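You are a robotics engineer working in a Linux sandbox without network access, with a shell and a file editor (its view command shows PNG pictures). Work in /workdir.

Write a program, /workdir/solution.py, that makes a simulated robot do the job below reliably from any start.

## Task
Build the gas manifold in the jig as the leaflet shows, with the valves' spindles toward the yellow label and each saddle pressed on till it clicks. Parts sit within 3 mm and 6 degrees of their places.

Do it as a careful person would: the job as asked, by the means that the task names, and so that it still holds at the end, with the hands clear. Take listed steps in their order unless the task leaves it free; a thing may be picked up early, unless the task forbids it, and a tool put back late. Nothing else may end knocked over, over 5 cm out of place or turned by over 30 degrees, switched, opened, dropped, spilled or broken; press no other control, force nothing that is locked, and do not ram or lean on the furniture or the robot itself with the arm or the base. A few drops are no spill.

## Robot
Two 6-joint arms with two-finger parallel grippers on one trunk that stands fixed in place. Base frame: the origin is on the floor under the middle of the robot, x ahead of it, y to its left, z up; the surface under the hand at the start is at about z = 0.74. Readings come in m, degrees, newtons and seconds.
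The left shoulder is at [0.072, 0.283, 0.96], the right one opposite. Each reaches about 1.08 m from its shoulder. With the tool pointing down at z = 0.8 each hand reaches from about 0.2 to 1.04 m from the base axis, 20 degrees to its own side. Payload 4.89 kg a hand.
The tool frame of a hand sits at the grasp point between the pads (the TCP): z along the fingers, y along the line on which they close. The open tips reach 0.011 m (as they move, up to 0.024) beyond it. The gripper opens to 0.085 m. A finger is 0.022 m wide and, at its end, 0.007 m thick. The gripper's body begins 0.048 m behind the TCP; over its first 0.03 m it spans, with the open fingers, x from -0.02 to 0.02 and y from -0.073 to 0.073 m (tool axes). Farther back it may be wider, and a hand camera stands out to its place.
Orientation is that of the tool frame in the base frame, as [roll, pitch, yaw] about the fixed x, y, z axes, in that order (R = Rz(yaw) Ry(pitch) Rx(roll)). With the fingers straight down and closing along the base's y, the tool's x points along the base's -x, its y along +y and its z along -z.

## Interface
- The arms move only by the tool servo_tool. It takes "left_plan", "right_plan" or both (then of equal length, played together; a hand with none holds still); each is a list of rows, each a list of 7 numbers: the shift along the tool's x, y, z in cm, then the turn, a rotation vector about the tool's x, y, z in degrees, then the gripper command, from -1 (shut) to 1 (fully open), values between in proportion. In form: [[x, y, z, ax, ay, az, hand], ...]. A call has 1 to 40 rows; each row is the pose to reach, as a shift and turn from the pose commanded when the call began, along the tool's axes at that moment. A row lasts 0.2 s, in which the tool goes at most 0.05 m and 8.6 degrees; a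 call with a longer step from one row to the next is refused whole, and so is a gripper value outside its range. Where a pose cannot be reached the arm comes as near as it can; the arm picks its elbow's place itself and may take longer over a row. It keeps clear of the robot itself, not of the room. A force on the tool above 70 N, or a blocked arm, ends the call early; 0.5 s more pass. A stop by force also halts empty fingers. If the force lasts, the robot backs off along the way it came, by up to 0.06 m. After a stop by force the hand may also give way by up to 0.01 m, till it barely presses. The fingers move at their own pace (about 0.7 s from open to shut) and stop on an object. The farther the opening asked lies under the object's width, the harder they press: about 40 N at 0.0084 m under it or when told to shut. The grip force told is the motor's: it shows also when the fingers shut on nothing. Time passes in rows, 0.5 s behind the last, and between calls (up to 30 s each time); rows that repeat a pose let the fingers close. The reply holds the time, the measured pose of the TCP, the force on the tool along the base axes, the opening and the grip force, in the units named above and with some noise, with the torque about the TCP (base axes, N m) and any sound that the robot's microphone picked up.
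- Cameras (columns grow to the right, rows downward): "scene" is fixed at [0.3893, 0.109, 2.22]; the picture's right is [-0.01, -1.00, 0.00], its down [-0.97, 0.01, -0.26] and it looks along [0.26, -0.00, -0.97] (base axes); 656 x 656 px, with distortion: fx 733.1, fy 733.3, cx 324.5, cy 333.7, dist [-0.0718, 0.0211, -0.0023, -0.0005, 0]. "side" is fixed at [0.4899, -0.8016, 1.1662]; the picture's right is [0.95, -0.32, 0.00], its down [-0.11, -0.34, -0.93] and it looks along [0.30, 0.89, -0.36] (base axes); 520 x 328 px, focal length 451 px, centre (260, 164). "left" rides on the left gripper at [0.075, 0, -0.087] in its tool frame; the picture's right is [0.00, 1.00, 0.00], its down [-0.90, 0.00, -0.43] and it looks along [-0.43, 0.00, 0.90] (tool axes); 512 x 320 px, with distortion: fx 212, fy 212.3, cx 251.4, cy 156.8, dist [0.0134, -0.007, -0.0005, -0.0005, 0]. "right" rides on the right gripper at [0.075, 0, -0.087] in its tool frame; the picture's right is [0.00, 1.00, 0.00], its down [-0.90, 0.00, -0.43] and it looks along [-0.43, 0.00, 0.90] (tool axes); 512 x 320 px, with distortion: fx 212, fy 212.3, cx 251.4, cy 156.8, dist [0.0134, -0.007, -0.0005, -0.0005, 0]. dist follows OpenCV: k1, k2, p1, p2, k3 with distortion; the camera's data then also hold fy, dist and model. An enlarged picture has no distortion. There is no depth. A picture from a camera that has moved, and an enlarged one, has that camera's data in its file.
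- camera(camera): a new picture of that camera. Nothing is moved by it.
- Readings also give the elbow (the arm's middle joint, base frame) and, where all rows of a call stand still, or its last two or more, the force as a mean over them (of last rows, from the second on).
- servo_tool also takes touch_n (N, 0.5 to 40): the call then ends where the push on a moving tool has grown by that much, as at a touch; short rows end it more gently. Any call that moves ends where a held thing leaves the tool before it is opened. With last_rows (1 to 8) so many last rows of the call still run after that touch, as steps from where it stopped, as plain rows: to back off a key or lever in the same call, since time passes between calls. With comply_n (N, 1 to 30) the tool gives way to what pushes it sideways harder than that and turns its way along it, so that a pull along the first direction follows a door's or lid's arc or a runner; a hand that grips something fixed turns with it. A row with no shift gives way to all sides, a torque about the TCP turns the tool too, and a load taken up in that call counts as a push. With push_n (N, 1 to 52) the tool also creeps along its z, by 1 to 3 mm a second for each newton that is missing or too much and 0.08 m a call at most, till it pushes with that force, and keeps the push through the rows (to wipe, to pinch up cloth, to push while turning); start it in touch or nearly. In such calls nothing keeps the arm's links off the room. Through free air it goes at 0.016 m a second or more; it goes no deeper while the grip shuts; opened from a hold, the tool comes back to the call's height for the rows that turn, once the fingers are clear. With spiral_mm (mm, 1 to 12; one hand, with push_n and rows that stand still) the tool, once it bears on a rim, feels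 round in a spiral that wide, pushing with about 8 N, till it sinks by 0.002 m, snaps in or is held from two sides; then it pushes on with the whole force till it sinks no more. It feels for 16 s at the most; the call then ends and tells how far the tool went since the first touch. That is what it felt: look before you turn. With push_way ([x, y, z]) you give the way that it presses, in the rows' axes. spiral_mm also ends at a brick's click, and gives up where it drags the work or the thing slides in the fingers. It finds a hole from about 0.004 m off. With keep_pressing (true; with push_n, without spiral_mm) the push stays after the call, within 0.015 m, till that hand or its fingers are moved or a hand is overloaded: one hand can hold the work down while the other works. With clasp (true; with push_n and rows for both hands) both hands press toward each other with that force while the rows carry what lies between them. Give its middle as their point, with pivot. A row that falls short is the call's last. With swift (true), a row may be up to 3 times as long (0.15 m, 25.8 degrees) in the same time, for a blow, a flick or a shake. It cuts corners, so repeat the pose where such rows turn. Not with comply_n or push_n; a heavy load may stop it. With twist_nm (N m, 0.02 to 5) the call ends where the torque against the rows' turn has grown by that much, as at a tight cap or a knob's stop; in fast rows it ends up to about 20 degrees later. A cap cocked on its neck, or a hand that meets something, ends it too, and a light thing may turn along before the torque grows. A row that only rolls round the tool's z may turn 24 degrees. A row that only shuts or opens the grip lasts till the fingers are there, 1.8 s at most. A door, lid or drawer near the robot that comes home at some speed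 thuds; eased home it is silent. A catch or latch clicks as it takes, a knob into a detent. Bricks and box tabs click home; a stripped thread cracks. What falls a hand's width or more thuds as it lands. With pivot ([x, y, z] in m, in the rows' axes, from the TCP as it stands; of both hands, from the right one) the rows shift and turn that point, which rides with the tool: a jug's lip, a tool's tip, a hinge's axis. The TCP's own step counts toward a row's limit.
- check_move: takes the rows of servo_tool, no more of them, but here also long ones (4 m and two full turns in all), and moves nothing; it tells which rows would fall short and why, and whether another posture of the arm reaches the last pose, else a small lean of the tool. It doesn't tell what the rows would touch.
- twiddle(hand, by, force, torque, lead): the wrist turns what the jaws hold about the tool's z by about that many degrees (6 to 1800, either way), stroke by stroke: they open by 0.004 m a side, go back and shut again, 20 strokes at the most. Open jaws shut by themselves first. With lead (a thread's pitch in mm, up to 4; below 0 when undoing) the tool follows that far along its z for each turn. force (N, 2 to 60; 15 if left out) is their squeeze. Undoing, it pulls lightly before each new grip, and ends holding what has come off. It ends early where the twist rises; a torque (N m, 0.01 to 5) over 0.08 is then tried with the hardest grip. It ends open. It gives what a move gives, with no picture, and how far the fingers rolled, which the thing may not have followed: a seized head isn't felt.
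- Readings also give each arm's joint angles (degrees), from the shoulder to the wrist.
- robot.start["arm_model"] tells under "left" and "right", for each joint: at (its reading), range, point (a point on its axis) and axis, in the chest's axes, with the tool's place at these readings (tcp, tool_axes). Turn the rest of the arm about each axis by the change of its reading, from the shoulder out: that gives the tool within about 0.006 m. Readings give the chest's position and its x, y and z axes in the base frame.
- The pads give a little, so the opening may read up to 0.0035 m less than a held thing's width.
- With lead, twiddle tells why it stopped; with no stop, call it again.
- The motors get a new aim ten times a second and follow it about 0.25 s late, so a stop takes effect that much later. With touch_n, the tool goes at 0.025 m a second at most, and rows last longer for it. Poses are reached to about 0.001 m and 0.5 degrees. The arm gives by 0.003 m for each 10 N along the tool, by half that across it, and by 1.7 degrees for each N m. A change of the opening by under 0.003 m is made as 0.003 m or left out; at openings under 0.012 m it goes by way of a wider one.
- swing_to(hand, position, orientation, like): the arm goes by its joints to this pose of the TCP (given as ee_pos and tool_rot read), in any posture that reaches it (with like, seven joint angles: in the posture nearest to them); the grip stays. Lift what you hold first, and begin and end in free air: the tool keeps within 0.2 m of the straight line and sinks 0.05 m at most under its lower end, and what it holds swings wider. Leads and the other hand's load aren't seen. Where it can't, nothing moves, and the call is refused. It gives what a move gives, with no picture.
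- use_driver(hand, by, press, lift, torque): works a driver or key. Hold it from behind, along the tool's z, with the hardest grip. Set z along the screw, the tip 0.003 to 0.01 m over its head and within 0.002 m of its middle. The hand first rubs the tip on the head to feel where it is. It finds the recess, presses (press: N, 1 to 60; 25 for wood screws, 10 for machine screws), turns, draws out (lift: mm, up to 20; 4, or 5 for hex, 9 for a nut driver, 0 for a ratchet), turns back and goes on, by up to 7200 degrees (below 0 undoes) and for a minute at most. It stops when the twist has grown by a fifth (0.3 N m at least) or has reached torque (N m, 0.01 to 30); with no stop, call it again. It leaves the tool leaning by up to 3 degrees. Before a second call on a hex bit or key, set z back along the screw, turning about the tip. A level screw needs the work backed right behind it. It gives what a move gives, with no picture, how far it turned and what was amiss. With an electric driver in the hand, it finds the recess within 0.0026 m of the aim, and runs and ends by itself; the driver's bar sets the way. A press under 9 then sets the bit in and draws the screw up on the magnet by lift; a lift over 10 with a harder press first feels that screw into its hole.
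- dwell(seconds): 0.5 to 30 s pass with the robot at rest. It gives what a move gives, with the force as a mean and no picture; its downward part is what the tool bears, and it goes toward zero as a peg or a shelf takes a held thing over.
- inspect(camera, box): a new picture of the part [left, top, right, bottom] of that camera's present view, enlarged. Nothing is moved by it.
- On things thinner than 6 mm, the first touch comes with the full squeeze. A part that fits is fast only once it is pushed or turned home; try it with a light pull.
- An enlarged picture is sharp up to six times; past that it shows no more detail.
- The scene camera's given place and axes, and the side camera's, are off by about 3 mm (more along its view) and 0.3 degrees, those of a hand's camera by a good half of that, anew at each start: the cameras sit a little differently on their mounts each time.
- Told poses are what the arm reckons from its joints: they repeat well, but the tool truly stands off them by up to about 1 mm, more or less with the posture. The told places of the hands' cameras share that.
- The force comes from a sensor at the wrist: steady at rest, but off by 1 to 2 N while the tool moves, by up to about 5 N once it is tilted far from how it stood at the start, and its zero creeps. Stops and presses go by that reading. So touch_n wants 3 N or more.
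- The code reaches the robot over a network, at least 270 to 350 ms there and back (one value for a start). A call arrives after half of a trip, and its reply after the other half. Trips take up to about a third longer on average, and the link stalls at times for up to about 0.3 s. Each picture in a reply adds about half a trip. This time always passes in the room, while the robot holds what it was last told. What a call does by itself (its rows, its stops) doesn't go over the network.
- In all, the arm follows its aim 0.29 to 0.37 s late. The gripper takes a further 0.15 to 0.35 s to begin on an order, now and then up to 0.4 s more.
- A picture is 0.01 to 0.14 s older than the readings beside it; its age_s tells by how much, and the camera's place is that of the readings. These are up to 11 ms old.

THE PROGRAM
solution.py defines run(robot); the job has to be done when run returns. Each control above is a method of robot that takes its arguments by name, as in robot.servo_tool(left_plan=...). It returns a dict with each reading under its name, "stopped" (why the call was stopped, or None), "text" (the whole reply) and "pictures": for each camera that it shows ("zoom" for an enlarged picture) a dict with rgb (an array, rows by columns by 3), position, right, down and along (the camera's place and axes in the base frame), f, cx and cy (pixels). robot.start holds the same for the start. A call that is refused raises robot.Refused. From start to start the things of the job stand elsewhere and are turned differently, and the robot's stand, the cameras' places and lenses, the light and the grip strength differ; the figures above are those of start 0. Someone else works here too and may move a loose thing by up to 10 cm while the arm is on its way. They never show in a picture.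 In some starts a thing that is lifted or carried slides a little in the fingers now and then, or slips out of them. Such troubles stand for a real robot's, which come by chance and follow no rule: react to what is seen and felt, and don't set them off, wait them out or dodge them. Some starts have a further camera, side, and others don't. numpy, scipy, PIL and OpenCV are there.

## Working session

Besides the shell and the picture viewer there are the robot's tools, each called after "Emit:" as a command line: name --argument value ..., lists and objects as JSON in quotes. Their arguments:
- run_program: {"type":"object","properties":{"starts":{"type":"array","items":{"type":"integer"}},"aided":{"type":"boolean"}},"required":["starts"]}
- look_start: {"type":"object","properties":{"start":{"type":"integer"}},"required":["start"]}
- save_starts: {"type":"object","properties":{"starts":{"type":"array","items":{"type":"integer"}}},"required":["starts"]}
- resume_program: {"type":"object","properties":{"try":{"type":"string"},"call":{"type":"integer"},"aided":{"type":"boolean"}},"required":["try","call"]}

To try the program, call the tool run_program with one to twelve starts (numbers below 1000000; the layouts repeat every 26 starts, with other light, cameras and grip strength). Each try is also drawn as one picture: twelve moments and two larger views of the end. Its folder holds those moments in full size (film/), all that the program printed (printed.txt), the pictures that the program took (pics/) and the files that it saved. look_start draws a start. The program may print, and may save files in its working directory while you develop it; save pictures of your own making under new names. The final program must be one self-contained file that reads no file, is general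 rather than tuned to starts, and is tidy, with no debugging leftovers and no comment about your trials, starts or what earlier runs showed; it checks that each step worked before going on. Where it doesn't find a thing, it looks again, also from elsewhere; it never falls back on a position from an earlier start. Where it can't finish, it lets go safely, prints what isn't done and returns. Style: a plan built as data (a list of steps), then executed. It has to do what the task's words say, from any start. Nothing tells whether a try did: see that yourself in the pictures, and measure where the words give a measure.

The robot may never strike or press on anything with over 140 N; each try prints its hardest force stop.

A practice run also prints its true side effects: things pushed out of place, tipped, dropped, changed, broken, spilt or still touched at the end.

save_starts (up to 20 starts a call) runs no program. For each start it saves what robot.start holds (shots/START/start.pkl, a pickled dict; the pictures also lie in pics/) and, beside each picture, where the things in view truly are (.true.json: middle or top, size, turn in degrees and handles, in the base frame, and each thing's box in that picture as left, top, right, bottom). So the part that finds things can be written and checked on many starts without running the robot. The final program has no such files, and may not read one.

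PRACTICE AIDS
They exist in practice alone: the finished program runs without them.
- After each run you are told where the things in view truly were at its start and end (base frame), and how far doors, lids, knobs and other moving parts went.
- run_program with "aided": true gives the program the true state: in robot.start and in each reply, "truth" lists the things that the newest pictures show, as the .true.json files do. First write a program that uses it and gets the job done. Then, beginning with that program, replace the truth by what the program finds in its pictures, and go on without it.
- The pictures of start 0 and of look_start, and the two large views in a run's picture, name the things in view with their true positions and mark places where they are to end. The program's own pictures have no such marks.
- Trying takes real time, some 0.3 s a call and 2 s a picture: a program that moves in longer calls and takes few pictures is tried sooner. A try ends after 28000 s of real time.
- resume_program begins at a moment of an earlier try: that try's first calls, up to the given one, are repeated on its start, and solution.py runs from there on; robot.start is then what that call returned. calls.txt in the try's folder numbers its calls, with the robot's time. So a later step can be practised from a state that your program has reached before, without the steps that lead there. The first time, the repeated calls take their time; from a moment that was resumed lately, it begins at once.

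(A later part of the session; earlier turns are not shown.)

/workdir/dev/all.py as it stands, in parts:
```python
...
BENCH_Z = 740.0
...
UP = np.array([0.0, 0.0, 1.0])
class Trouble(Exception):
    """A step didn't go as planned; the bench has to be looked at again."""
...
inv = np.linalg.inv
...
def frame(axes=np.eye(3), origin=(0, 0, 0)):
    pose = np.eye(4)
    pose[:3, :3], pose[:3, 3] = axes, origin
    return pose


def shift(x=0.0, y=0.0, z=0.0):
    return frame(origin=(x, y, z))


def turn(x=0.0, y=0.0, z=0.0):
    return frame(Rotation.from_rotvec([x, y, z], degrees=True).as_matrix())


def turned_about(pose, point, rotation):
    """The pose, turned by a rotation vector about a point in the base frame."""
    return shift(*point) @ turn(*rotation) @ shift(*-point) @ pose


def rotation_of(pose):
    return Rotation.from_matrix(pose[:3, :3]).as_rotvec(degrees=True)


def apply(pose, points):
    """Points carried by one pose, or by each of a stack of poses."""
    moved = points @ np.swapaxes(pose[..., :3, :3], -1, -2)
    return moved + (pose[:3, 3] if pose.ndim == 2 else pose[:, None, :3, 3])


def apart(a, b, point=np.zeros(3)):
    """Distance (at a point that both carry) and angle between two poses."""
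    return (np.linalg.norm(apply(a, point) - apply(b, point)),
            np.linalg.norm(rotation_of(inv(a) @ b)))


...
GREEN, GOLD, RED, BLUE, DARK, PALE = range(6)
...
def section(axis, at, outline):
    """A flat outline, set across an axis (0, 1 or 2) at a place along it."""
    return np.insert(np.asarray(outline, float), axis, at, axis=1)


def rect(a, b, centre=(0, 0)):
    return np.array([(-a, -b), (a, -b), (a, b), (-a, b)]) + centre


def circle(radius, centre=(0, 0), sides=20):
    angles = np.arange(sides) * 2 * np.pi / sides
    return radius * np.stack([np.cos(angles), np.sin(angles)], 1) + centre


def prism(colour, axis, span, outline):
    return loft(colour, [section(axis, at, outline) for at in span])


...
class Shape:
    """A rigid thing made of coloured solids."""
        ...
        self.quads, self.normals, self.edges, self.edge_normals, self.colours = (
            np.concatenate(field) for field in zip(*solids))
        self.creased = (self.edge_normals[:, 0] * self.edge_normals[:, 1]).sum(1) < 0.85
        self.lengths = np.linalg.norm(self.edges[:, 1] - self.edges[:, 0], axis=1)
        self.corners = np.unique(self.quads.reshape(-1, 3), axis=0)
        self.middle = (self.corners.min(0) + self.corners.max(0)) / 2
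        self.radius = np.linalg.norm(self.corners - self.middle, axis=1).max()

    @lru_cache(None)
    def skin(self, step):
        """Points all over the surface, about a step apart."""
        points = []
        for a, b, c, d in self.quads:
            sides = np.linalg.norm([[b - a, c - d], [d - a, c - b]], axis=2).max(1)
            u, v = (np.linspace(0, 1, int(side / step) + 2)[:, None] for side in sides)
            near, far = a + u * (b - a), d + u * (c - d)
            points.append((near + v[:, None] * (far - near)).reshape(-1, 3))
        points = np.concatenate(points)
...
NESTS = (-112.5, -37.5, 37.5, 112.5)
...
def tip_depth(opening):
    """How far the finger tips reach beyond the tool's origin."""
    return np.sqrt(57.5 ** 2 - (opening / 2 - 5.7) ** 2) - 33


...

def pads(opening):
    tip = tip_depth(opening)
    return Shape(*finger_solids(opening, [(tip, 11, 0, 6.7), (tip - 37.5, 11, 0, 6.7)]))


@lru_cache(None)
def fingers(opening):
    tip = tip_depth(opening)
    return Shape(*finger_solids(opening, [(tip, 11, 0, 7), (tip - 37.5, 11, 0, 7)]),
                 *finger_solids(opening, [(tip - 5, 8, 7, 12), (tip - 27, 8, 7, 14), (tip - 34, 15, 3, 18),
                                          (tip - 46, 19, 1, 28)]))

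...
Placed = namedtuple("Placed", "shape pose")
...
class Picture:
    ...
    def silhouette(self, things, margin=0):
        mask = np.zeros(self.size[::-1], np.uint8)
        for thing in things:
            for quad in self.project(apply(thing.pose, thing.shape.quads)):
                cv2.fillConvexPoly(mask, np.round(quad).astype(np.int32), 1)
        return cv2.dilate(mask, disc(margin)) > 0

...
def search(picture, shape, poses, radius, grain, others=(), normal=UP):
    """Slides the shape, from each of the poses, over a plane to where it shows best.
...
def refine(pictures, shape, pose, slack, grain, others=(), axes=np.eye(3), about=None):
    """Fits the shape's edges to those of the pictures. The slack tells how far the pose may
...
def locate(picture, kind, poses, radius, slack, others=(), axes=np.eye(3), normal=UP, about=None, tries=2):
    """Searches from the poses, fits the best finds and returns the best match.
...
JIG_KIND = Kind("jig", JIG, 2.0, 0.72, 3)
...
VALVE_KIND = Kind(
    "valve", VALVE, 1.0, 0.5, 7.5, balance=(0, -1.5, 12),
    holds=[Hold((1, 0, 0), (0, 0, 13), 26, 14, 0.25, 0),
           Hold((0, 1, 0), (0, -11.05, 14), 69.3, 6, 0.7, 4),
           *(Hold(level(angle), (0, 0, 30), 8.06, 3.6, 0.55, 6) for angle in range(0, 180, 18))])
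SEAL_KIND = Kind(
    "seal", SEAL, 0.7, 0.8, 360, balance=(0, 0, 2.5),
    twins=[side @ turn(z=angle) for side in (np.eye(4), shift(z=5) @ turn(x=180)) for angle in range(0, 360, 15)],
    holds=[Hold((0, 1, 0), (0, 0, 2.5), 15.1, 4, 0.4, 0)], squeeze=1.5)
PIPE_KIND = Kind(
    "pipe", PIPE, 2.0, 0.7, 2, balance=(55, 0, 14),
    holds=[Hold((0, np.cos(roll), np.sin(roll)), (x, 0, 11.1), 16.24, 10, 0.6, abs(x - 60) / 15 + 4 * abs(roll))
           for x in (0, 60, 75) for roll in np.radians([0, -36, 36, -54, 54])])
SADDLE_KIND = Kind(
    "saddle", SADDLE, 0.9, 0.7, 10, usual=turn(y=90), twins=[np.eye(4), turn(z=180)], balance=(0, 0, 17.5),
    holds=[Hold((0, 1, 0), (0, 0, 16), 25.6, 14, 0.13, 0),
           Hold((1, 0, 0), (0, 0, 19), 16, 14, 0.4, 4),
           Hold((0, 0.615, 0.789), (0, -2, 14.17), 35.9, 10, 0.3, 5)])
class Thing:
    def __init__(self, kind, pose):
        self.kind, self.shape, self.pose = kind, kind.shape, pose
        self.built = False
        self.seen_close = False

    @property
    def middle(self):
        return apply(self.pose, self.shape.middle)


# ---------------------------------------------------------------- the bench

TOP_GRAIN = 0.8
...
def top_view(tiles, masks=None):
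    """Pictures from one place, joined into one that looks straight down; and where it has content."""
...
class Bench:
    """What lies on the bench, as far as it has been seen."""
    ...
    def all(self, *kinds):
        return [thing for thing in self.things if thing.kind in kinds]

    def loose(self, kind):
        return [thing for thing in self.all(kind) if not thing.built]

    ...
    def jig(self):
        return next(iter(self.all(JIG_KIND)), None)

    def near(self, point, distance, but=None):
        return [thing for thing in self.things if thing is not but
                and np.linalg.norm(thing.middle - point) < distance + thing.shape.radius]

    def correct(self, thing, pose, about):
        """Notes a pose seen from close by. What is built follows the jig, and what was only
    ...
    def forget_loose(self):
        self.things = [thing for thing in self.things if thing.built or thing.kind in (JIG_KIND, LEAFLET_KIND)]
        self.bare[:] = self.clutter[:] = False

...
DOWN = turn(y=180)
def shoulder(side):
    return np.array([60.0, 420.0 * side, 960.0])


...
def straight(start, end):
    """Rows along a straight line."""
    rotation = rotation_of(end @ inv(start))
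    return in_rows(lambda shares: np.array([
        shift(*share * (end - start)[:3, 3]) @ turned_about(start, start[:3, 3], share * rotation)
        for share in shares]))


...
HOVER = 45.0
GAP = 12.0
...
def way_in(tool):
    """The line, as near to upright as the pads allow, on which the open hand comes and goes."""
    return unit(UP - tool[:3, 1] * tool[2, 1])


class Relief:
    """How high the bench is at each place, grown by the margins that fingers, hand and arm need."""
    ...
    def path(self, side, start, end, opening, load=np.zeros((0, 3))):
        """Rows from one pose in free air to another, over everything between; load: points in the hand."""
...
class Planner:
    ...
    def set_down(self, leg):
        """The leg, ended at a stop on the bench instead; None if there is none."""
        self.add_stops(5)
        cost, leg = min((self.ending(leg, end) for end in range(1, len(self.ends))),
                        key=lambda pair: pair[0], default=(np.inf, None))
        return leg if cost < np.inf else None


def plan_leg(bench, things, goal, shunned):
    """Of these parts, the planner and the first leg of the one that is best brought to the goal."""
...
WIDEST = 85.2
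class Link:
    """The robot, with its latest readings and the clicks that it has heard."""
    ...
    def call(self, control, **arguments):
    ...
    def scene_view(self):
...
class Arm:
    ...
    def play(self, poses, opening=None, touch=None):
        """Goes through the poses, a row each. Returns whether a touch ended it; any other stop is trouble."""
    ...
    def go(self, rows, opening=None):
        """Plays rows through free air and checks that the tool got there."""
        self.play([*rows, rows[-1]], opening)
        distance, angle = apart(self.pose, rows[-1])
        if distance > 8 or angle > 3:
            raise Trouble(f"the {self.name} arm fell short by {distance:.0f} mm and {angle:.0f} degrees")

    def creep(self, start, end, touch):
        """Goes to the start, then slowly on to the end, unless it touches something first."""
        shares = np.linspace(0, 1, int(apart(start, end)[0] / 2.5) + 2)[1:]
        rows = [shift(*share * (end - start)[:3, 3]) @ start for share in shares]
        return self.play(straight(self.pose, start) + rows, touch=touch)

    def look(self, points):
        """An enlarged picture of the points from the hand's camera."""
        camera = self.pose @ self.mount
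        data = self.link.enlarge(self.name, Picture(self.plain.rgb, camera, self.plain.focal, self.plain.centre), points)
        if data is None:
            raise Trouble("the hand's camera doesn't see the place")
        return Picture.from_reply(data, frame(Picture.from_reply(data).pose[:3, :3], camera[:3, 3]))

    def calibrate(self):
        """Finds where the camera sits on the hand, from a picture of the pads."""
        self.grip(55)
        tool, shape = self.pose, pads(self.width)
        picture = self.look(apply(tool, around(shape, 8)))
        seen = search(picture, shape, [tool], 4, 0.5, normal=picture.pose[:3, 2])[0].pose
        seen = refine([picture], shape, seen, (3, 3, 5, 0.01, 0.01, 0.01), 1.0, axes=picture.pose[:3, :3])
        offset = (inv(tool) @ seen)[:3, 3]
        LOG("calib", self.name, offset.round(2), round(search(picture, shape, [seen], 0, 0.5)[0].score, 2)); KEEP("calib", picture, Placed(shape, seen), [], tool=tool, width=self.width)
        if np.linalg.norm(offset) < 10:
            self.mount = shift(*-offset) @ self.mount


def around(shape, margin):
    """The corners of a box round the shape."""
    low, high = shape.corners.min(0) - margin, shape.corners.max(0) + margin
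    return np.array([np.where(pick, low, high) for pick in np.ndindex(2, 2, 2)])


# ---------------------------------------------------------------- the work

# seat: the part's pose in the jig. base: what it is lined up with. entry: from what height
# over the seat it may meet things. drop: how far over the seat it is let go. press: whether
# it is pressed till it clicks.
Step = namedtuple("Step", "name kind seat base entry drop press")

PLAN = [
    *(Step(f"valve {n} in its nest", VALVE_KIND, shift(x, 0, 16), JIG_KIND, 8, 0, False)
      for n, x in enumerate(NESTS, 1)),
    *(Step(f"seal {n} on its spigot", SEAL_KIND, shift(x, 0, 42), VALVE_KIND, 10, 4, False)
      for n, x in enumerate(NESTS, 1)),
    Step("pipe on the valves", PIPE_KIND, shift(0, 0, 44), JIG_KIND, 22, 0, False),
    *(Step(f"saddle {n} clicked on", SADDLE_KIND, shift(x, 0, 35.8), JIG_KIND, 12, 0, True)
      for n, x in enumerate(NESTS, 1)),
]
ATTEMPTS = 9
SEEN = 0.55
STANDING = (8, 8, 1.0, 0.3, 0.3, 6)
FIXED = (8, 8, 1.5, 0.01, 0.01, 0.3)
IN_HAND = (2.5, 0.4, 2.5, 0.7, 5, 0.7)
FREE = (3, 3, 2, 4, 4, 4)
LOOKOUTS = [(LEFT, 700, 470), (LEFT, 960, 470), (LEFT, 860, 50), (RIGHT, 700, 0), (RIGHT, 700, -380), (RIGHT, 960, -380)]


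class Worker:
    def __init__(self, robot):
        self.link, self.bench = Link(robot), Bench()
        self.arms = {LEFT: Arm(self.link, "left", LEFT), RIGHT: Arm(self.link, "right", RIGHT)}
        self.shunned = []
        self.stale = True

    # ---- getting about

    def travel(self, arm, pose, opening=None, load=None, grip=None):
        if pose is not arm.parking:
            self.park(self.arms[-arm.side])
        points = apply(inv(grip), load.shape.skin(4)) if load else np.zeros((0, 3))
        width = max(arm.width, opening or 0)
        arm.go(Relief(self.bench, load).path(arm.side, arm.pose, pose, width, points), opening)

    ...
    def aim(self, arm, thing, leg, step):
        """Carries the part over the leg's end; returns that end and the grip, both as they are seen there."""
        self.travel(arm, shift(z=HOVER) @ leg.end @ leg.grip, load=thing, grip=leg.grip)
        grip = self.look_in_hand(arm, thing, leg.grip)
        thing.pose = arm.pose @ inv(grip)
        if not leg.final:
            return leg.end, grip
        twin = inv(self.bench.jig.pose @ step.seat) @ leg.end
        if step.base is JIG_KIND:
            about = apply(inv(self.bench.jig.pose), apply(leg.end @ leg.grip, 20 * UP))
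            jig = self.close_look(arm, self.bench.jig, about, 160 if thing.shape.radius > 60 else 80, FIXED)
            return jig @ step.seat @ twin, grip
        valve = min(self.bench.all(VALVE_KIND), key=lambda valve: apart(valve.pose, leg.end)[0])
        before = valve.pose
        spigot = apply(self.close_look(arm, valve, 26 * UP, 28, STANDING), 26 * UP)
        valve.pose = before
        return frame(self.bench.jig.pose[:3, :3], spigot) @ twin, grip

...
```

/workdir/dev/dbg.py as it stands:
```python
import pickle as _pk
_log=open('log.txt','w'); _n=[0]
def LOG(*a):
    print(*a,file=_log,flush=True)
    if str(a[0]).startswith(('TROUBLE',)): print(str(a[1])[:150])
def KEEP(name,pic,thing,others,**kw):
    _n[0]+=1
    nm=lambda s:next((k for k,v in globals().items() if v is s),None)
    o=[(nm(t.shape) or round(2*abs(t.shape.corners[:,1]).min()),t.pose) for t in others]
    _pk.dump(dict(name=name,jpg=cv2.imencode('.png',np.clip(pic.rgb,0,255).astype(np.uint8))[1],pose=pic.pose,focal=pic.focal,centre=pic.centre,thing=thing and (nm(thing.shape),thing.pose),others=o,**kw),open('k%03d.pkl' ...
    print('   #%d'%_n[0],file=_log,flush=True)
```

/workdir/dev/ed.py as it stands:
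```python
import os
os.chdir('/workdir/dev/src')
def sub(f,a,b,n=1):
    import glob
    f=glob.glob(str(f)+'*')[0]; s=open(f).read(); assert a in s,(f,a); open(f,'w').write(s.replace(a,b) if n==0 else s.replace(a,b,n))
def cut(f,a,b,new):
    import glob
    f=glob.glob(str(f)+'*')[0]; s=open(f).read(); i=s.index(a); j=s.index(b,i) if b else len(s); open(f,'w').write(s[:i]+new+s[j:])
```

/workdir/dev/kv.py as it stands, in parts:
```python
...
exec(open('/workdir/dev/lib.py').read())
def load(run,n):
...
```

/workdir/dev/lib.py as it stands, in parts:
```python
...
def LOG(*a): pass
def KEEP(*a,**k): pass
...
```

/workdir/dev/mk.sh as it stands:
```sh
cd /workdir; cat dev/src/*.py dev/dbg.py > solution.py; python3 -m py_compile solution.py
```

```bash
cd /workdir
cat > /tmp/e.py <<'EOF'
exec(open('/workdir/dev/ed.py').read())
cut(20,"def pads(opening):","@lru_cache(None)\ndef fingers",'''def pads(opening):
    """The rubber pads, and the strip of their backing that the hand's camera sees."""
    tip = tip_depth(opening)
    corner = circle(4, (7, tip - 4), 16)[:5]
    rubber = [(11, tip - 37.5), *corner, *corner[::-1] * [-1, 1], (-11, tip - 37.5)]
    backing = [*rubber[:5], (7.4, tip - 37.5)]
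    return Shape(*(prism(DARK, 1, side * (opening / 2 + np.array(span)), outline)
                   for side in BOTH for span, outline in (((0, 1.4), rubber), ((1.4, 6.7), backing))))


''')
cut(80,"    def calibrate(self):","def around(",'''    def calibrate(self):
        """Finds where the camera sits on the hand, from a picture of the pads."""
        for opening in (55, 40, 70):
            self.grip(opening)
            tool, shape = self.pose, pads(self.width)
            picture = self.look(apply(tool, around(shape, 8)))
            axes = picture.pose[:3, :3]
            poses = [shift(*depth * axes[:, 2]) @ tool for depth in range(-11, 12, 2)]
            seen = search(picture, shape, poses, 5, 0.4, normal=axes[:, 2])[0].pose
            seen = refine([picture], shape, seen, (3, 3, 5, 0.01, 0.01, 0.01), 0.4, axes=axes)
            score = search(picture, shape, [seen], 0, 0.4)[0].score
            LOG("calib", self.name, (inv(tool) @ seen)[:3, 3].round(2), round(score, 2))
            if score > 0.3:
                self.mount = shift(*-(inv(tool) @ seen)[:3, 3]) @ self.mount
                return


''')
sub(80,'''    @property
    def fingers(self):''','''    @property
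    def holding(self):
        """Whether something keeps the fingers from shutting as far as they were sent."""
        return self.width > self.opening + 0.7

    @property
    def fingers(self):''')
sub(80,"    def creep(self",'''    def move(self, offset):
        self.go(straight(self.pose, shift(*offset) @ self.pose))

    def creep(self''')
cut(90,"# ---------------------------------------------------------------- the work",None,'''# ---------------------------------------------------------------- the work

# seat: the part's pose in the jig. base: what it is lined up with. The rest are heights over
# the seat: entry, where it may begin to meet things; guided, under which it can only go home;
# drop, where it is let go. press: whether it is pressed till it clicks.
Step = namedtuple("Step", "name kind seat base entry guided drop press")

PLAN = [
    *(Step(f"valve {n} in its nest", VALVE_KIND, shift(x, 0, 16), JIG_KIND, 8, 6, 0, False)
      for n, x in enumerate(NESTS, 1)),
    *(Step(f"seal {n} on its spigot", SEAL_KIND, shift(x, 0, 42), VALVE_KIND, 10, 7, 4, False)
      for n, x in enumerate(NESTS, 1)),
    Step("pipe on the valves", PIPE_KIND, shift(0, 0, 44), JIG_KIND, 24, 6.5, 0, False),
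    *(Step(f"saddle {n} clicked on", SADDLE_KIND, shift(x, 0, 35.8), JIG_KIND, 28, 6, 0, True)
      for n, x in enumerate(NESTS, 1)),
]
ATTEMPTS = 12
SEEN = 0.6
STANDING = (8, 8, 1.0, 0.3, 0.3, 6)
FIXED = (8, 8, 1.5, 0.01, 0.01, 0.3)
IN_HAND = (2.5, 0.4, 2.5, 0.7, 5, 0.7)
FREE = (3, 3, 2, 4, 4, 4)
LOOKOUTS = [(LEFT, 700, 470), (LEFT, 960, 470), (LEFT, 860, 50), (RIGHT, 700, 0), (RIGHT, 700, -380), (RIGHT, 960, -380)]


def focus(thing, grip):
    """The point of a part that matters for a grip, and how much round it is looked at."""
    return apply(grip, 15 * UP) if thing.shape.radius > 60 else thing.shape.middle, min(thing.shape.radius, 150)


class Worker:
    def __init__(self, robot):
        self.link, self.bench = Link(robot), Bench()
        self.arms = {LEFT: Arm(self.link, "left", LEFT), RIGHT: Arm(self.link, "right", RIGHT)}
        self.shunned = []
        self.stale = True

    # ---- getting about

    def travel(self, arm, pose, opening=None, load=None, grip=None):
        if pose is not arm.parking:
            self.park(self.arms[-arm.side])
        points = apply(inv(grip), load.shape.skin(4)) if load else np.zeros((0, 3))
        width = max(arm.width, opening or 0)
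        arm.go(Relief(self.bench, load).path(arm.side, arm.pose, pose, width, points), opening)

    def park(self, *arms):
        for arm in arms or self.arms.values():
            if apart(arm.pose, arm.parking)[0] > 30:
                self.travel(arm, arm.parking)

    def withdraw(self, arm):
        """Opens the fingers and takes the hand up off the part."""
        arm.grip(arm.width + GAP)
        arm.move(HOVER * way_in(arm.pose))

    # ---- looking

    def survey(self, kind):
        """Looks over the bench, with the hands' cameras too if the jig or such a part doesn't show."""
        self.park()
        self.bench.forget_loose()
        view, content = self.link.scene_view()
        self.bench.survey(view, content)
        KEEP('survey', view, None, self.bench.things, content=content)
        for side, x, y in LOOKOUTS:
            if self.bench.jig and self.bench.loose(kind):
                break
            self.look_out(self.arms[side], np.array([x, y, BENCH_Z]))
        if not (self.bench.jig and self.bench.loose(kind)):
            raise Trouble(f"no {kind.name if self.bench.jig else 'jig'} was found")
        self.stale = False

    def look_out(self, arm, point):
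        """Surveys the bench round a point from above it."""
        heading = np.degrees(np.arctan2(*(point - shoulder(arm.side))[1::-1]))
        above = shift(*point + 340 * UP) @ turn(z=heading) @ shift(x=-70) @ DOWN
        self.travel(arm, above, WIDEST)
        picture = arm.look(section(2, BENCH_Z, rect(160, 230, point[:2])))
        self.bench.survey(*top_view([picture], [picture.silhouette([arm.fingers], 8)]))
        KEEP('lookout', picture, None, self.bench.things)

    def close_look(self, arm, thing, about, size, slack):
        """Finds a thing, by what shows of it round one of its points, and notes where it is."""
        point = apply(thing.pose, about)
        radius = 8 if thing.seen_close else 16
        turns = (0, -7, 7) if thing.shape.radius < 60 and thing.kind.yaw_step < 360 and not thing.built else (0,)
        poses = [turned_about(thing.pose, point, angle * UP) for angle in turns]
        picture = arm.look(point + (size + radius) * np.concatenate([np.eye(3), -np.eye(3)]) * [1, 1, 0.5])
        others = [arm.fingers, *self.bench.near(point, size + 20, but=thing)]
        score, pose = locate(picture, thing.kind, poses, radius, slack, others, about=about)
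        LOG(" look", thing.kind.name, round(score, 2), (apply(pose, about) - point).round(1), rotation_of(pose @ inv(thing.pose)).round(1))
        KEEP("look", picture, Placed(thing.shape, pose), others, prior=thing.pose, about=about)
        if score < SEEN:
            raise Trouble(f"the {thing.kind.name} isn't where it was")
        self.bench.correct(thing, pose, about)
        return pose

    def look_in_hand(self, arm, thing, grip):
        """The grip as it is now, should the part have slid in the fingers."""
        tool = arm.pose
        pose, pinch = tool @ inv(grip), apply(tool, (tip_depth(arm.width) - 6) * UP)
        picture = arm.look(apply(pose, around(thing.shape, 8)))
        poses = [turned_about(pose, pinch, angle * tool[:3, 1]) for angle in (0, -8, 8, -16, 16)]
        score, found = locate(picture, thing.kind, poses, 8, IN_HAND, [arm.fingers], tool[:3, :3],
                              picture.pose[:3, 2], apply(inv(pose), pinch))
        LOG(" hand", round(score, 2), (apply(inv(tool) @ found @ inv(pose), pinch) - apply(inv(tool), pinch)).round(1), rotation_of(inv(tool) @ found @ grip).round(1), round(arm.width, 1))
        KEEP("hand", picture, Placed(thing.shape, found), [arm.fingers], prior=pose, tool=tool)
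        if score < SEEN or not arm.holding:
            raise Trouble(f"the {thing.kind.name} isn't in the fingers as it should be")
        thing.pose = found
        return inv(found) @ tool

    # ---- moving a part

    def take(self, arm, thing, leg):
        """Picks the part up; False if it lies otherwise than the leg assumed."""
        self.travel(arm, shift(*HOVER * way_in(leg.start @ leg.grip)) @ leg.start @ leg.grip, leg.width + GAP)
        thing.pose = leg.start
        about, size = focus(thing, leg.grip)
        known = thing.seen_close
        seen = self.close_look(arm, thing, about, size, STANDING)
        distance, angle = apart(seen, leg.start, about)
        if distance > (4 if known else 10) or angle > 7:
            return False
        tool = seen @ leg.grip
        way = way_in(tool)
        arm.go(straight(arm.pose, shift(*(HOVER - 8) * way) @ tool))
        if arm.creep(shift(*12 * way) @ tool, tool, 6):
            if apart(arm.pose, tool)[0] > 2.5:
                raise Trouble(f"the hand met something on its way to the {thing.kind.name}")
            arm.move(1.5 * way)
        arm.grip(leg.width - thing.kind.squeeze)
        LOG(" shut", round(arm.width, 1), self.link.readings[arm.name + "_grasp_force"], (inv(tool) @ arm.pose)[:3, 3].round(1))
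        if abs(arm.width - leg.width) > 3 or not arm.holding:
            raise Trouble(f"the fingers didn't shut on the {thing.kind.name} as they should")
        return True

    def line_up(self, arm, leg, step):
        """The part's pose on its seat, from a look at what it goes into."""
        twin = inv(self.bench.jig.pose @ step.seat) @ leg.end
        if step.base is JIG_KIND:
            about = apply(inv(self.bench.jig.pose), apply(leg.end @ leg.grip, 20 * UP))
            size = 160 if step.kind.shape.radius > 60 else 80
            return self.close_look(arm, self.bench.jig, about, size, FIXED) @ step.seat @ twin
        valve = min(self.bench.all(VALVE_KIND), key=lambda valve: apart(valve.pose, leg.end)[0])
        before = valve.pose
        spigot = apply(self.close_look(arm, valve, 26 * UP, 28, STANDING), 26 * UP)
        valve.pose = before
        return frame(self.bench.jig.pose[:3, :3], spigot) @ twin

    def lower(self, arm, tool, entry):
        """Lowers the tool to a pose, or till what it holds bears on something; returns the height left."""
        arm.go(straight(arm.pose, shift(z=HOVER - 8) @ tool))
        touched = arm.creep(shift(z=entry + 3) @ tool, shift(z=-1.5) @ tool, 4)
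        LOG(" lowered", touched, (arm.pose - tool)[:3, 3].round(1), self.link.readings[arm.name + "_force"])
        return (arm.pose - tool)[2, 3]

    def press(self, arm):
        """Presses straight down, harder and harder, till there is a click."""
        clicks = self.link.clicks
        for force in (14, 8, 8, 8):
            arm.play([shift(z=-depth) @ arm.pose for depth in np.arange(1, force + 1)], touch=force)
            LOG(" press", self.link.readings[arm.name + "_force"], arm.pose[2, 3].round(1))
            if self.link.clicks > clicks:
                break

    def fit(self, arm, thing, leg, step):
        """Lowers the held part onto its seat, and returns its pose there."""
        for _ in range(3):
            grip = self.look_in_hand(arm, thing, leg.grip)
            end = self.line_up(arm, leg, step)
            if self.lower(arm, end @ grip, step.entry - step.drop) + step.drop < step.guided:
                if step.press:
                    self.press(arm)
                    arm.play([shift(z=6) @ arm.pose])
                return shift(z=-step.drop) @ end
            arm.go([shift(z=8) @ arm.pose, *straight(shift(z=8) @ arm.pose, shift(z=HOVER) @ end @ grip)])
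        raise Trouble(f"the {thing.kind.name} wouldn't go into its place")

    def carry(self, planner, leg, step):
        """Does one leg. Returns whether the part is now built in."""
        arm, thing = self.arms[leg.side], planner.thing
        if not self.take(arm, thing, leg):
            return False
        clicks = self.link.clicks
        try:
            arm.go([shift(z=rise) @ arm.pose for rise in (3, 8, 16, 30, HOVER)])
            self.travel(arm, shift(z=HOVER) @ leg.end @ leg.grip, load=thing, grip=leg.grip)
            if leg.final:
                end = self.fit(arm, thing, leg, step)
            else:
                end = leg.end
                self.lower(arm, end @ self.look_in_hand(arm, thing, leg.grip), 3)
        except Trouble:
            self.put_aside(arm, planner, leg)
            raise
        self.withdraw(arm)
        thing.pose, thing.seen_close = end, True
        if not leg.final:
            return False
        about, size = focus(thing, leg.grip)
        distance, angle = apart(self.close_look(arm, thing, about, size, FREE), end, about)
        thing.built = distance < 2.4 and (angle < 5 or thing.kind is SEAL_KIND) and (not step.press or self.link.clicks > clicks)
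        if thing.built:
            thing.pose = end
        return thing.built

    def put_aside(self, arm, planner, leg):
        """If the part is still in the fingers, feels it down onto the bench."""
        self.link.call("dwell", seconds=1)
        LOG(" aside", arm.holding, arm.width, arm.pose[:3, 3].round())
        if arm.holding:
            stop = planner.set_down(leg)
            tool = (stop.end if stop else leg.start) @ leg.grip
            arm.move(max(0, BENCH_Z + 130 - arm.pose[2, 3]) * UP + UP)
            self.travel(arm, shift(z=HOVER) @ tool, load=planner.thing, grip=leg.grip)
            self.lower(arm, tool, 25)

    def do(self, step):
        """Works at a step till it is done; raises the last trouble if it can't."""
        last = Trouble("it wouldn't go into its place")
        for _ in range(ATTEMPTS):
            leg = None
            try:
                if self.stale or not self.bench.loose(step.kind):
                    self.survey(step.kind)
                goal = shift(z=step.drop) @ self.bench.jig.pose @ step.seat
                planner, leg = plan_leg(self.bench, self.bench.loose(step.kind), goal, self.shunned)
                LOG("LEG t", self.link.readings["time_s"], step.name, "LR"[leg.side < 0], leg.start[:2, 3].round(), "w", leg.width, "c %.1f" % leg.cost, "tilt", np.degrees(np.arcsin([(leg.start @ leg.grip)[2, 0], (leg.end @ leg.grip)[2, 0]])).round(), "" if leg.final else leg.end[:2, 3].round())
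                if self.carry(planner, leg, step):
                    return
            except Trouble as trouble:
                LOG("TROUBLE", f"{step.name}: {trouble}")
                last, self.stale = trouble, True
                if leg:
                    self.shunned.append((leg.side, leg.start @ leg.grip))
                self.free_hands()
        raise last

    def free_hands(self):
        for arm in self.arms.values():
            if arm.pose[2, 3] < BENCH_Z + 150:
                self.withdraw(arm)

    def start(self):
        self.park()
        for arm in self.arms.values():
            arm.calibrate()


def run(robot):
    worker = Worker(robot)
    done = 0
    try:
        worker.start()
        for step in PLAN:
            worker.do(step)
            done += 1
    except Trouble as trouble:
        print(f"Stopped: {trouble}. Not done: {', '.join(step.name for step in PLAN[done:])}.")
    worker.park()
''')
sub(90,"return frame(self.bench.jig.pose[:3, :3], spigot) @ twin","return frame(self.bench.jig.pose[:3, :3], spigot) @ twin")
sub(90,"ATTEMPTS = 12","ATTEMPTS = 5")
EOF
python3 /tmp/e.py && sh dev/mk.sh; nproc
```

```text
2
```

Emit:
run_program --starts '[0,1]'

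```text
start 0: the program ran to its end; ended at 438 s after 201 calls; force stops 0; side effects: none; picture: runs/012_start0/film.png
truly, at the start (base frame, m): short manifold pipe middle [0.698, 0.062, 0.769], turned 78.0 degrees; clip-on valve middle [1.06, 0.408, 0.758], turned -36.0 degrees; valve seal middle [0.943, -0.229, 0.762], turned -100.0 degrees; clip-on valve middle [0.727, 0.382, 0.758], turned 63.0 degrees; valve seal middle [0.936, -0.271, 0.762], turned -100.0 degrees; clip-on valve middle [0.891, 0.565, 0.758], turned -138.0 degrees; valve seal middle [0.928, -0.312, 0.762], turned -100.0 degrees; clip-on valve middle [0.897, 0.378, 0.758], turned 7.0 degrees; valve seal middle [0.921, -0.353, 0.762], turned -100.0 degrees; spring saddle middle [0.682, -0.208, 0.748], turned 107.0 degrees; spring saddle middle [0.951, 0.029, 0.748], turned 62.0 degrees; spring saddle middle [0.92, -0.029, 0.748], turned 4.0 degrees; spring saddle middle [0.935, -0.126, 0.748], turned 115.0 degrees; seal board middle [0.932, -0.291, 0.751], turned -100.0 degrees
truly, at the end (base frame, m): short manifold pipe middle [0.698, 0.062, 0.769], turned 78.0 degrees; clip-on valve middle [0.819, -0.013, 0.774], turned -90.0 degrees; valve seal middle [0.945, -0.229, 0.762], turned -99.0 degrees; clip-on valve middle [0.819, 0.213, 0.774], turned -90.0 degrees; valve seal middle [0.937, -0.271, 0.762], turned -99.0 degrees; clip-on valve middle [0.819, 0.062, 0.774], turned -90.0 degrees; valve seal middle [0.93, -0.312, 0.762], turned -104.0 degrees; clip-on valve middle [0.819, 0.137, 0.774], turned -90.0 degrees; valve seal middle [0.83, 0.213, 0.784], turned -12.0 degrees; spring saddle middle [0.682, -0.208, 0.748], turned 107.0 degrees; spring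 saddle middle [0.951, 0.029, 0.748], turned 62.0 degrees; spring saddle middle [0.92, -0.029, 0.748], turned 4.0 degrees; spring saddle middle [0.935, -0.126, 0.748], turned 115.0 degrees
valve 1 in its nest: the valve wouldn't go into its place
seal 1 on its spigot: the fingers didn't shut on the seal as they should
seal 1 on its spigot: the fingers didn't shut on the seal as they should
seal 1 on its spigot: the fingers didn't shut on the seal as they should
seal 1 on its spigot: stopped in row 5 (right hand): the held thing left the tool; the commanded pose is now the measured one
Stopped: stopped in row 5 (right hand): the held thing left the tool; the commanded pose is now the measured one. Not done: seal 1 on its spigot, seal 2 on its spigot, seal 3 on its spigot, seal 4 on its spigot, pipe on the valves, saddle 1 clicked on, saddle 2 clicked on, saddle 3 clicked on, saddle 4 clicked on.

start 1: the program ran to its end; ended at 432 s after 188 calls; force stops 0; side effects: none; picture: runs/012_start1/film.png
truly, at the start (base frame, m): short manifold pipe middle [0.722, -0.045, 0.769], turned -90.0 degrees; clip-on valve middle [1.039, 0.305, 0.758], turned 139.0 degrees; valve seal middle [0.922, -0.248, 0.762], turned -84.0 degrees; clip-on valve middle [0.943, 0.233, 0.758], turned -178.0 degrees; valve seal middle [0.927, -0.29, 0.762], turned -84.0 degrees; clip-on valve middle [0.757, 0.41, 0.758], turned -48.0 degrees; valve seal middle [0.931, -0.332, 0.762], turned -84.0 degrees; clip-on valve middle [0.922, 0.099, 0.758], turned -24.0 degrees; valve seal middle [0.935, -0.374, 0.762], turned -84.0 degrees; spring saddle middle [0.806, -0.309, 0.748], turned -170.0 degrees; spring saddle middle [1.029, -0.294, 0.748], turned -91.0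 degrees; spring saddle middle [0.745, -0.445, 0.748], turned 80.0 degrees; spring saddle middle [0.776, -0.372, 0.748], turned -138.0 degrees
truly, at the end (base frame, m): short manifold pipe middle [0.722, -0.045, 0.769], turned -90.0 degrees; clip-on valve middle [0.819, -0.113, 0.774], turned -90.0 degrees; valve seal middle [0.923, -0.249, 0.762], turned -84.0 degrees; clip-on valve middle [0.819, 0.037, 0.774], turned -90.0 degrees; valve seal middle [0.927, -0.291, 0.762], turned -85.0 degrees; clip-on valve middle [0.819, 0.112, 0.774], turned -90.0 degrees; valve seal middle [0.931, -0.332, 0.762], turned -84.0 degrees; clip-on valve middle [0.819, -0.038, 0.774], turned -90.0 degrees; valve seal middle [0.935, -0.374, 0.762], turned -84.0 degrees; spring saddle middle [0.806, -0.309, 0.748], turned -170.0 degrees; spring saddle middle [1.029, -0.294, 0.748], turned -91.0 degrees; spring saddle middle [0.745, -0.445, 0.748], turned 80.0 degrees; spring saddle middle [0.776, -0.372, 0.748], turned -138.0 degrees
seal 1 on its spigot: no seal was found
seal 1 on its spigot: no seal was found
seal 1 on its spigot: the fingers didn't shut on the seal as they should
seal 1 on its spigot: no seal was found
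seal 1 on its spigot: no seal was found
Stopped: no seal was found. Not done: seal 1 on its spigot, seal 2 on its spigot, seal 3 on its spigot, seal 4 on its spigot, pipe on the valves, saddle 1 clicked on, saddle 2 clicked on, saddle 3 clicked on, saddle 4 clicked on.
```

```bash
cd /workdir && cat > dev/lg.sh <<'EOF'
# compact log: joins "#n" onto the line before
python3 - "$@" <<'P'
import sys,glob,re
s=open(glob.glob('/workdir/runs/'+sys.argv[1]+'/log.txt')[0]).read()
s=re.sub(r'\n +#',' #',s); s=re.sub(r' +',' ',s).replace('[ ','[').replace(' ]',']').replace('-0. ','0 ').replace('. ',' ').replace('.]',']')
L=s.splitlines()
if len(sys.argv)<3 or sys.argv[2]!='all': L=[l for l in L if not l.startswith((' big',' small'))]
print('\n'.join(L))
P
EOF
sh dev/lg.sh 012_start0; sh dev/lg.sh 012_start1 all | cut -c1-150
```

```text
calib left [3.19 -1.4 -2.95] 0.54
calib right [3.41 0.05 -5.42] 0.5
LEG t 10.9 valve 1 in its nest L [719 381] w 26.0 c 1.7 tilt [0 -0] 
 look valve 1.22 [-1.4 5.4 -0.4] [-0.1 -0.1 -0.4] #2
 shut 26.0 34.7 [-0.1 -0.4 -0.3]
 hand 1.09 [0 -0.1 -0.4] [0.3 0.4 0.8] 26.0 #3
 look jig 0.95 [1.1 -0.9 0.2] [0 0 -0] #4
 lowered True [-0.1 -0.9 7.9] [0.6, -0.5, 0.2]
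 hand 1.12 [0 -0.1 -0.4] [0.3 0.4 0.7] 26.0 #5
 look jig 0.97 [-0.1 0.4 -0] [0 0 0] #6
 lowered True [-0.2 -0.1 8.2] [0.0, 0.4, 0.2]
 hand 1.12 [-0.1 -0.2 -0.3] [0.4 0.2 0.7] 26.0 #7
 look jig 0.97 [0.2 -0.2 0.3] [0 0 -0] #8
 lowered True [0.1 -0.7 7.7] [0.0, -0.1, 0.3]
 aside True 26.0 [831 207 835]
 lowered True [0.8 0.7 -0.2] [0.3, -0.3, -0.1]
TROUBLE valve 1 in its nest: the valve wouldn't go into its place
LEG t 82.5 valve 1 in its nest L [727 370] w 26.0 c 1.7 tilt [0 -0] 
 look valve 1.15 [-1 0.2 -0.4] [0 0.1 1.1] #10
 shut 26.0 36.3 [-0.1 0.3 -0.4]
 hand 1.08 [1 -0.1 0.1] [-0.1 0.5 0.3] 26.0 #11
 look jig 0.96 [-0.2 0 -0.2] [0 0 -0] #12
 lowered False [0.2 0.5 -0.2] [-0.1, -0.1, 1.2]
 look valve 1.2 [0.2 0.1 -0.9] [-0.2 0.4 0.1] #13
LEG t 116.5 valve 2 in its nest L [895 388] w 26.0 c 1.7 tilt [0 -0] 
 look valve 1.44 [-0.1 0.7 -0.1] [-0.1 0 -0.4] #14
 shut 26.0 35.7 [-0.3 -0.2 -0.2]
 hand 1.09 [-0.2 -0.1 0] [0.3 -0.1 0.4] 26.0 #15
 look jig 0.93 [0.2 0.1 -0.1] [0 0 -0] #16
 lowered False [0.3 -0.1 -0.3] [-0.6, 0.1, 0.9]
 look valve 1.16 [0.5 -0.2 -0.3] [-0.2 0.3 -0.1] #17
LEG t 144.1 valve 3 in its nest L [899 556] w 26.0 c 1.7 tilt [0 -0] 
 look valve 1.14 [0.3 -0.1 -0.1] [0 0.1 0.5] #18
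 shut 26.0 35.9 [0.1 0.6 0.2]
 hand 1.11 [0.1 -0.2 -0.3] [0.2 0.1 0.3] 26.0 #19
 look jig 0.88 [0.2 -0.6 -0.4] [0 0 -0.1] #20
 lowered True [-0.1 0 0.3] [-0.7, 0.4, -0.6]
 look valve 1.15 [-0.4 0.1 0.3] [-0.2 0.2 -0.6] #21
LEG t 171.2 valve 4 in its nest L [1066 416] w 69.3 c 5.3 tilt [30 30] 
 look valve 1.51 [-0.2 0.8 -0.1] [0.2 0.2 -0.6] #22
 shut 70.0 39.0 [0 0.5 -0.5]
 hand 1.32 [0.4 0.2 0.8] [-0.2 0.4 -0.4] 70.0 #23
 look jig 0.97 [-0.1 0.1 0.2] [0 0 -0] #24
 lowered False [0.2 0.2 -0.6] [-1.7, -0.6, 1.2]
 look valve 1.41 [0.7 0.5 -0] [0.1 -0.4 -0] #25
LEG t 198.2 seal 1 on its spigot R [920 -351] w 15.1 c 3.1 tilt [30 30] 
 look seal 1.14 [1 -2.5 1.5] [0 0 1.8] #26
 shut 14.8 4.1 [0.1 -0.2 -0.4]
 hand 1.15 [0.5 0 0.8] [-0.4 -2.8 -0.3] 14.8 #27
 look valve 1.18 [-0.4 0.2 0.5] [-0.2 0 0.2] #28
 lowered False [0.4 -0.2 -1.8] [-0.7, -0.7, 0.7]
 look seal 1.06 [0.4 -0.3 5.3] [2.3 0.8 -0.9] #29
LEG t 240.8 seal 1 on its spigot L [831 211] w 15.1 c 1.1 tilt [2 0] 
 look seal 0.99 [-1 2.9 0.3] [-0.1 0 -0.8] #30
 shut 13.3 0.1 [0.3 0.3 -0.5]
TROUBLE seal 1 on its spigot: the fingers didn't shut on the seal as they should
LEG t 275.0 seal 1 on its spigot R [936 -270] w 15.1 c 3.1 tilt [30 30] 
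 look seal 1.12 [0.2 -0.9 1.4] [0 0 0.9] #32
 shut 13.9 1.4 [0.6 -0.2 -1.3]
TROUBLE seal 1 on its spigot: the fingers didn't shut on the seal as they should
LEG t 309.5 seal 1 on its spigot R [944 -229] w 15.1 c 3.3 tilt [30 30] 
 look seal 1.13 [0.4 -0.4 1.6] [0 0 1.5] #34
 shut 13.9 1.4 [0 -0.1 -0.6]
TROUBLE seal 1 on its spigot: the fingers didn't shut on the seal as they should
LEG t 345.3 seal 1 on its spigot R [929 -312] w 15.1 c 3.3 tilt [30 30] 
 look seal 1.1 [0 -0.9 1.3] [0 0 -1] #36
 shut 15.1 3.7 [-0.1 -0.2 0.1]
 hand 0.83 [0.6 0.3 -2] [0.1 3.4 -0] 15.1 #37
 look valve 1.25 [-0.2 0.2 0] [-0.1 0 0.5] #38
 lowered True [0.4 -0.3 3.9] [-0.6, -0.1, 0.5]
 hand 0.86 [2.4 0.1 -2.3] [-0.2 -10.3 -0.2] 15.1 #39
 look valve 1.19 [0.1 -0.2 0.1] [-0.3 0 0.4] #40
 !! [] stopped in row 5 (right hand): the held thing left the tool; the commanded pose is now the measured one
 aside True 14.8 [828 200 812]
 lowered True [0.5 -0.3 1] [0.2, 1.1, 0.7]
TROUBLE seal 1 on its spigot: stopped in row 5 (right hand): the held thing left the tool; the commanded pose is now the measured one
calib left [-0.05 -2.32 -0.25] 0.46
calib right [1.02 -1.94 -1.41] 0.5
 big leaflet 1.26 [1047 18]
 big jig 0.89 [833 1]
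 big seal board 0.63 [1232 -389]
 big pipe 1.02 [726 1]
 small valve 0.88 [766 417 740]
 small valve 0.82 [945 223 740]
 small valve 0.97 [929 111 740]
 small valve 1.03 [1034 299 740]
 small saddle 0.97 [1036 -307 748]
 small saddle 0.94 [796 -313 748]
 small saddle 0.87 [750 -428 748]
 small saddle 0.79 [772 -383 748]
 small saddle 0.6 [1159 -368 748] #1
LEG t 11.2 valve 1 in its nest L [766 417] w 26.0 c 1.7 tilt [0 0] 
 look valve 1.15 [-2 -0.4 -0.9] [-0.1 0.2 -1.5] #2
 shut 26.1 35.6 [0.1 0.2 -0.4]
 hand 1.08 [-0.1 0 -0.4] [0 0.5 0.2] 26.1 #3
 look jig 0.95 [-1.3 -1.1 -0.5] [0 0 -0.2] #4
 lowered True [0 0.2 4.9] [-1.7, 0.4, 0.6]
 look valve 1.19 [-1.7 -0.3 0.4] [0 0.8 -0.4] #5
LEG t 49.6 valve 2 in its nest L [942 222] w 26.0 c 1.9 tilt [0 0] 
 look valve 1.12 [1.2 -0.2 -0.4] [0 0.1 -1] #6
 shut 26.1 37.3 [-0.5 0.2 -0.1]
 hand 1.13 [0.1 0 -0] [0.1 0.5 0.4] 26.1 #7
 look jig 0.89 [0.4 0 0.2] [0 0 -0] #8
 lowered False [-0.2 0.1 -0] [-0.4, 0.1, 3.1]
 look valve 1.18 [-0.2 0.1 -0] [0.1 0.5 0] #9
LEG t 76.9 valve 3 in its nest L [927 109] w 69.3 c 5.5 tilt [15 15] 
 look valve 1.18 [-1.2 -0.1 -0.3] [0 0.1 -0.2] #10
 shut 69.8 38.0 [0.3 -0.6 -0.3]
 hand 1.18 [0.2 0.3 0.4] [0.7 -0.1 -0.4] 69.8 #11
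 look jig 1.02 [-0.1 0.1 -0] [0 0 -0.1] #12
 lowered True [0.4 -0.5 3.2] [-0.4, 0.2, 0.3]
 look valve 1.28 [-0.1 -0.4 0.3] [-0.1 0 -0.2] #13
LEG t 105.9 valve 4 in its nest L [1031 297] w 69.3 c 12.5 tilt [30 30] [860 306]
 look valve 1.39 [0.6 -0.6 -0.6] [0 0 -0.2] #14
 shut 69.8 41.1 [0.6 -0.1 0.3]
 hand 1.41 [-0.7 0.1 0.5] [0.5 -0.7 -0.2] 69.8 #15
 lowered False [0.1 0.1 -0.9] [-0.2, 0.4, 3.7]
LEG t 131.8 valve 4 in its nest L [860 306] w 26.0 c 2.8 tilt [15 15] 
 look valve 1.12 [0 0 -0.3] [0.1 0.1 -0.4] #16
 shut 26.1 39.3 [0.4 0 -0.2]
 hand 1.04 [0 0.1 0.2] [0.1 -0.1 0.1] 26.1 #17
 look jig 0.89 [0 0.3 -0.2] [0 0 0.1] #18
 lowered True [0 -0.4 0.1] [-0.5, -0.7, 1.5]
 look valve 1.18 [0.3 -0.1 0.9] [0.5 -0.2 0.1] #19
 big seal board 0.62 [1228 -390]
 big pipe 1.01 [722 0]
 small saddle 0.95 [1033 -308 748]
 small saddle 0.95 [793 -315 748]
 small saddle 0.86 [746 -429 748]
 small saddle 0.79 [768 -384 748]
 small saddle 0.58 [1155 -370 748] #20 #21 #22
 small valve 0.39 [911 -338 753]
 small valve 0.37 [911 -338 753]
 small valve 0.46 [912 -339 753] #23
 small saddle 0.41 [790 28 773]
 small valve 0.44 [806 -46 745]
 small valve 0.41 [790 29 742] #24 #25
 small saddle 0.94 [1029 -310 748] #26
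TROUBLE seal 1 on its spigot: no seal was found
 big seal board 0.63 [1228 -390]
 big pipe 1.01 [722 0]
 small saddle 0.96 [1033 -308 748]
 small saddle 0.95 [793 -315 748]
 small saddle 0.86 [746 -429 748]
 small saddle 0.79 [768 -384 748]
 small saddle 0.57 [1155 -370 748] #27 #28 #29
 small valve 0.37 [914 -337 753]
 small valve 0.48 [913 -334 753]
 small valve 0.46 [906 -351 740]
 small valve 0.46 [913 -334 753] #30
 small saddle 0.49 [798 -26 757]
 small valve 0.39 [789 28 744]
 small saddle 0.44 [822 -26 752]
 small valve 0.39 [787 27 747] #31 #32
 small saddle 0.92 [1029 -311 748] #33
TROUBLE seal 1 on its spigot: no seal was found
 big seal board 0.61 [1228 -390]
 big seal board 1.0 [931 -309]
 big pipe 1.01 [722 0]
 small seal 1.07 [936 -373 760]
 small seal 1.02 [923 -248 760]
 small seal 1.1 [927 -289 760]
 small seal 1.01 [931 -331 760]
 small saddle 0.95 [1033 -308 748]
 small saddle 0.94 [793 -315 748]
 small saddle 0.86 [746 -429 748]
 small saddle 0.79 [769 -384 748] #34
LEG t 282.8 seal 1 on its spigot R [927 -289] w 15.1 c 1.3 tilt [15 15] 
 look seal 1.19 [-0.4 -0.2 1.2] [0.1 -0.1 1] #35
 shut 13.7 0.5 [0 0.3 -0.3]
TROUBLE seal 1 on its spigot: the fingers didn't shut on the seal as they should
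 big seal board 0.62 [1228 -390]
 big pipe 1.02 [722 0]
 small saddle 0.95 [1033 -308 748]
 small saddle 0.94 [793 -315 748]
 small saddle 0.85 [746 -429 748]
 small saddle 0.79 [769 -384 748]
 small saddle 0.6 [1155 -370 748] #36 #37 #38
 small valve 0.48 [912 -337 753]
 small valve 0.48 [912 -337 753]
 small valve 0.49 [912 -337 753]
 small valve 0.46 [912 -336 753] #39
 small saddle 0.38 [791 26 772]
 small valve 0.35 [792 28 745]
 small saddle 0.47 [798 -26 758]
 small saddle 0.53 [797 -32 748] #40 #41 #42
TROUBLE seal 1 on its spigot: no seal was found
 big seal board 0.62 [1228 -390]
 big pipe 1.01 [722 0]
 small saddle 0.95 [1033 -308 748]
 small saddle 0.95 [793 -315 748]
 small saddle 0.86 [746 -429 748]
 small saddle 0.79 [769 -384 748]
 small saddle 0.62 [1155 -370 748] #43 #44 #45
 small valve 0.48 [913 -332 753]
 small valve 0.44 [915 -339 753]
 small valve 0.38 [914 -337 753]
 small valve 0.45 [913 -332 753]
 small valve 0.4 [905 -340 753] #46
 small valve 0.4 [789 28 744]
 small valve 0.43 [807 -46 744]
 small valve 0.4 [789 28 744] #47 #48
 small saddle 0.92 [1029 -310 748]
 small saddle 0.84 [790 -315 748] #49
TROUBLE seal 1 on its spigot: no seal was found
```

```bash
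cd /workdir && python3 dev/kv.py 012_start0 a 3 0 3 4 12 26 27 28 29 32 37
```

```text
(no output)
```

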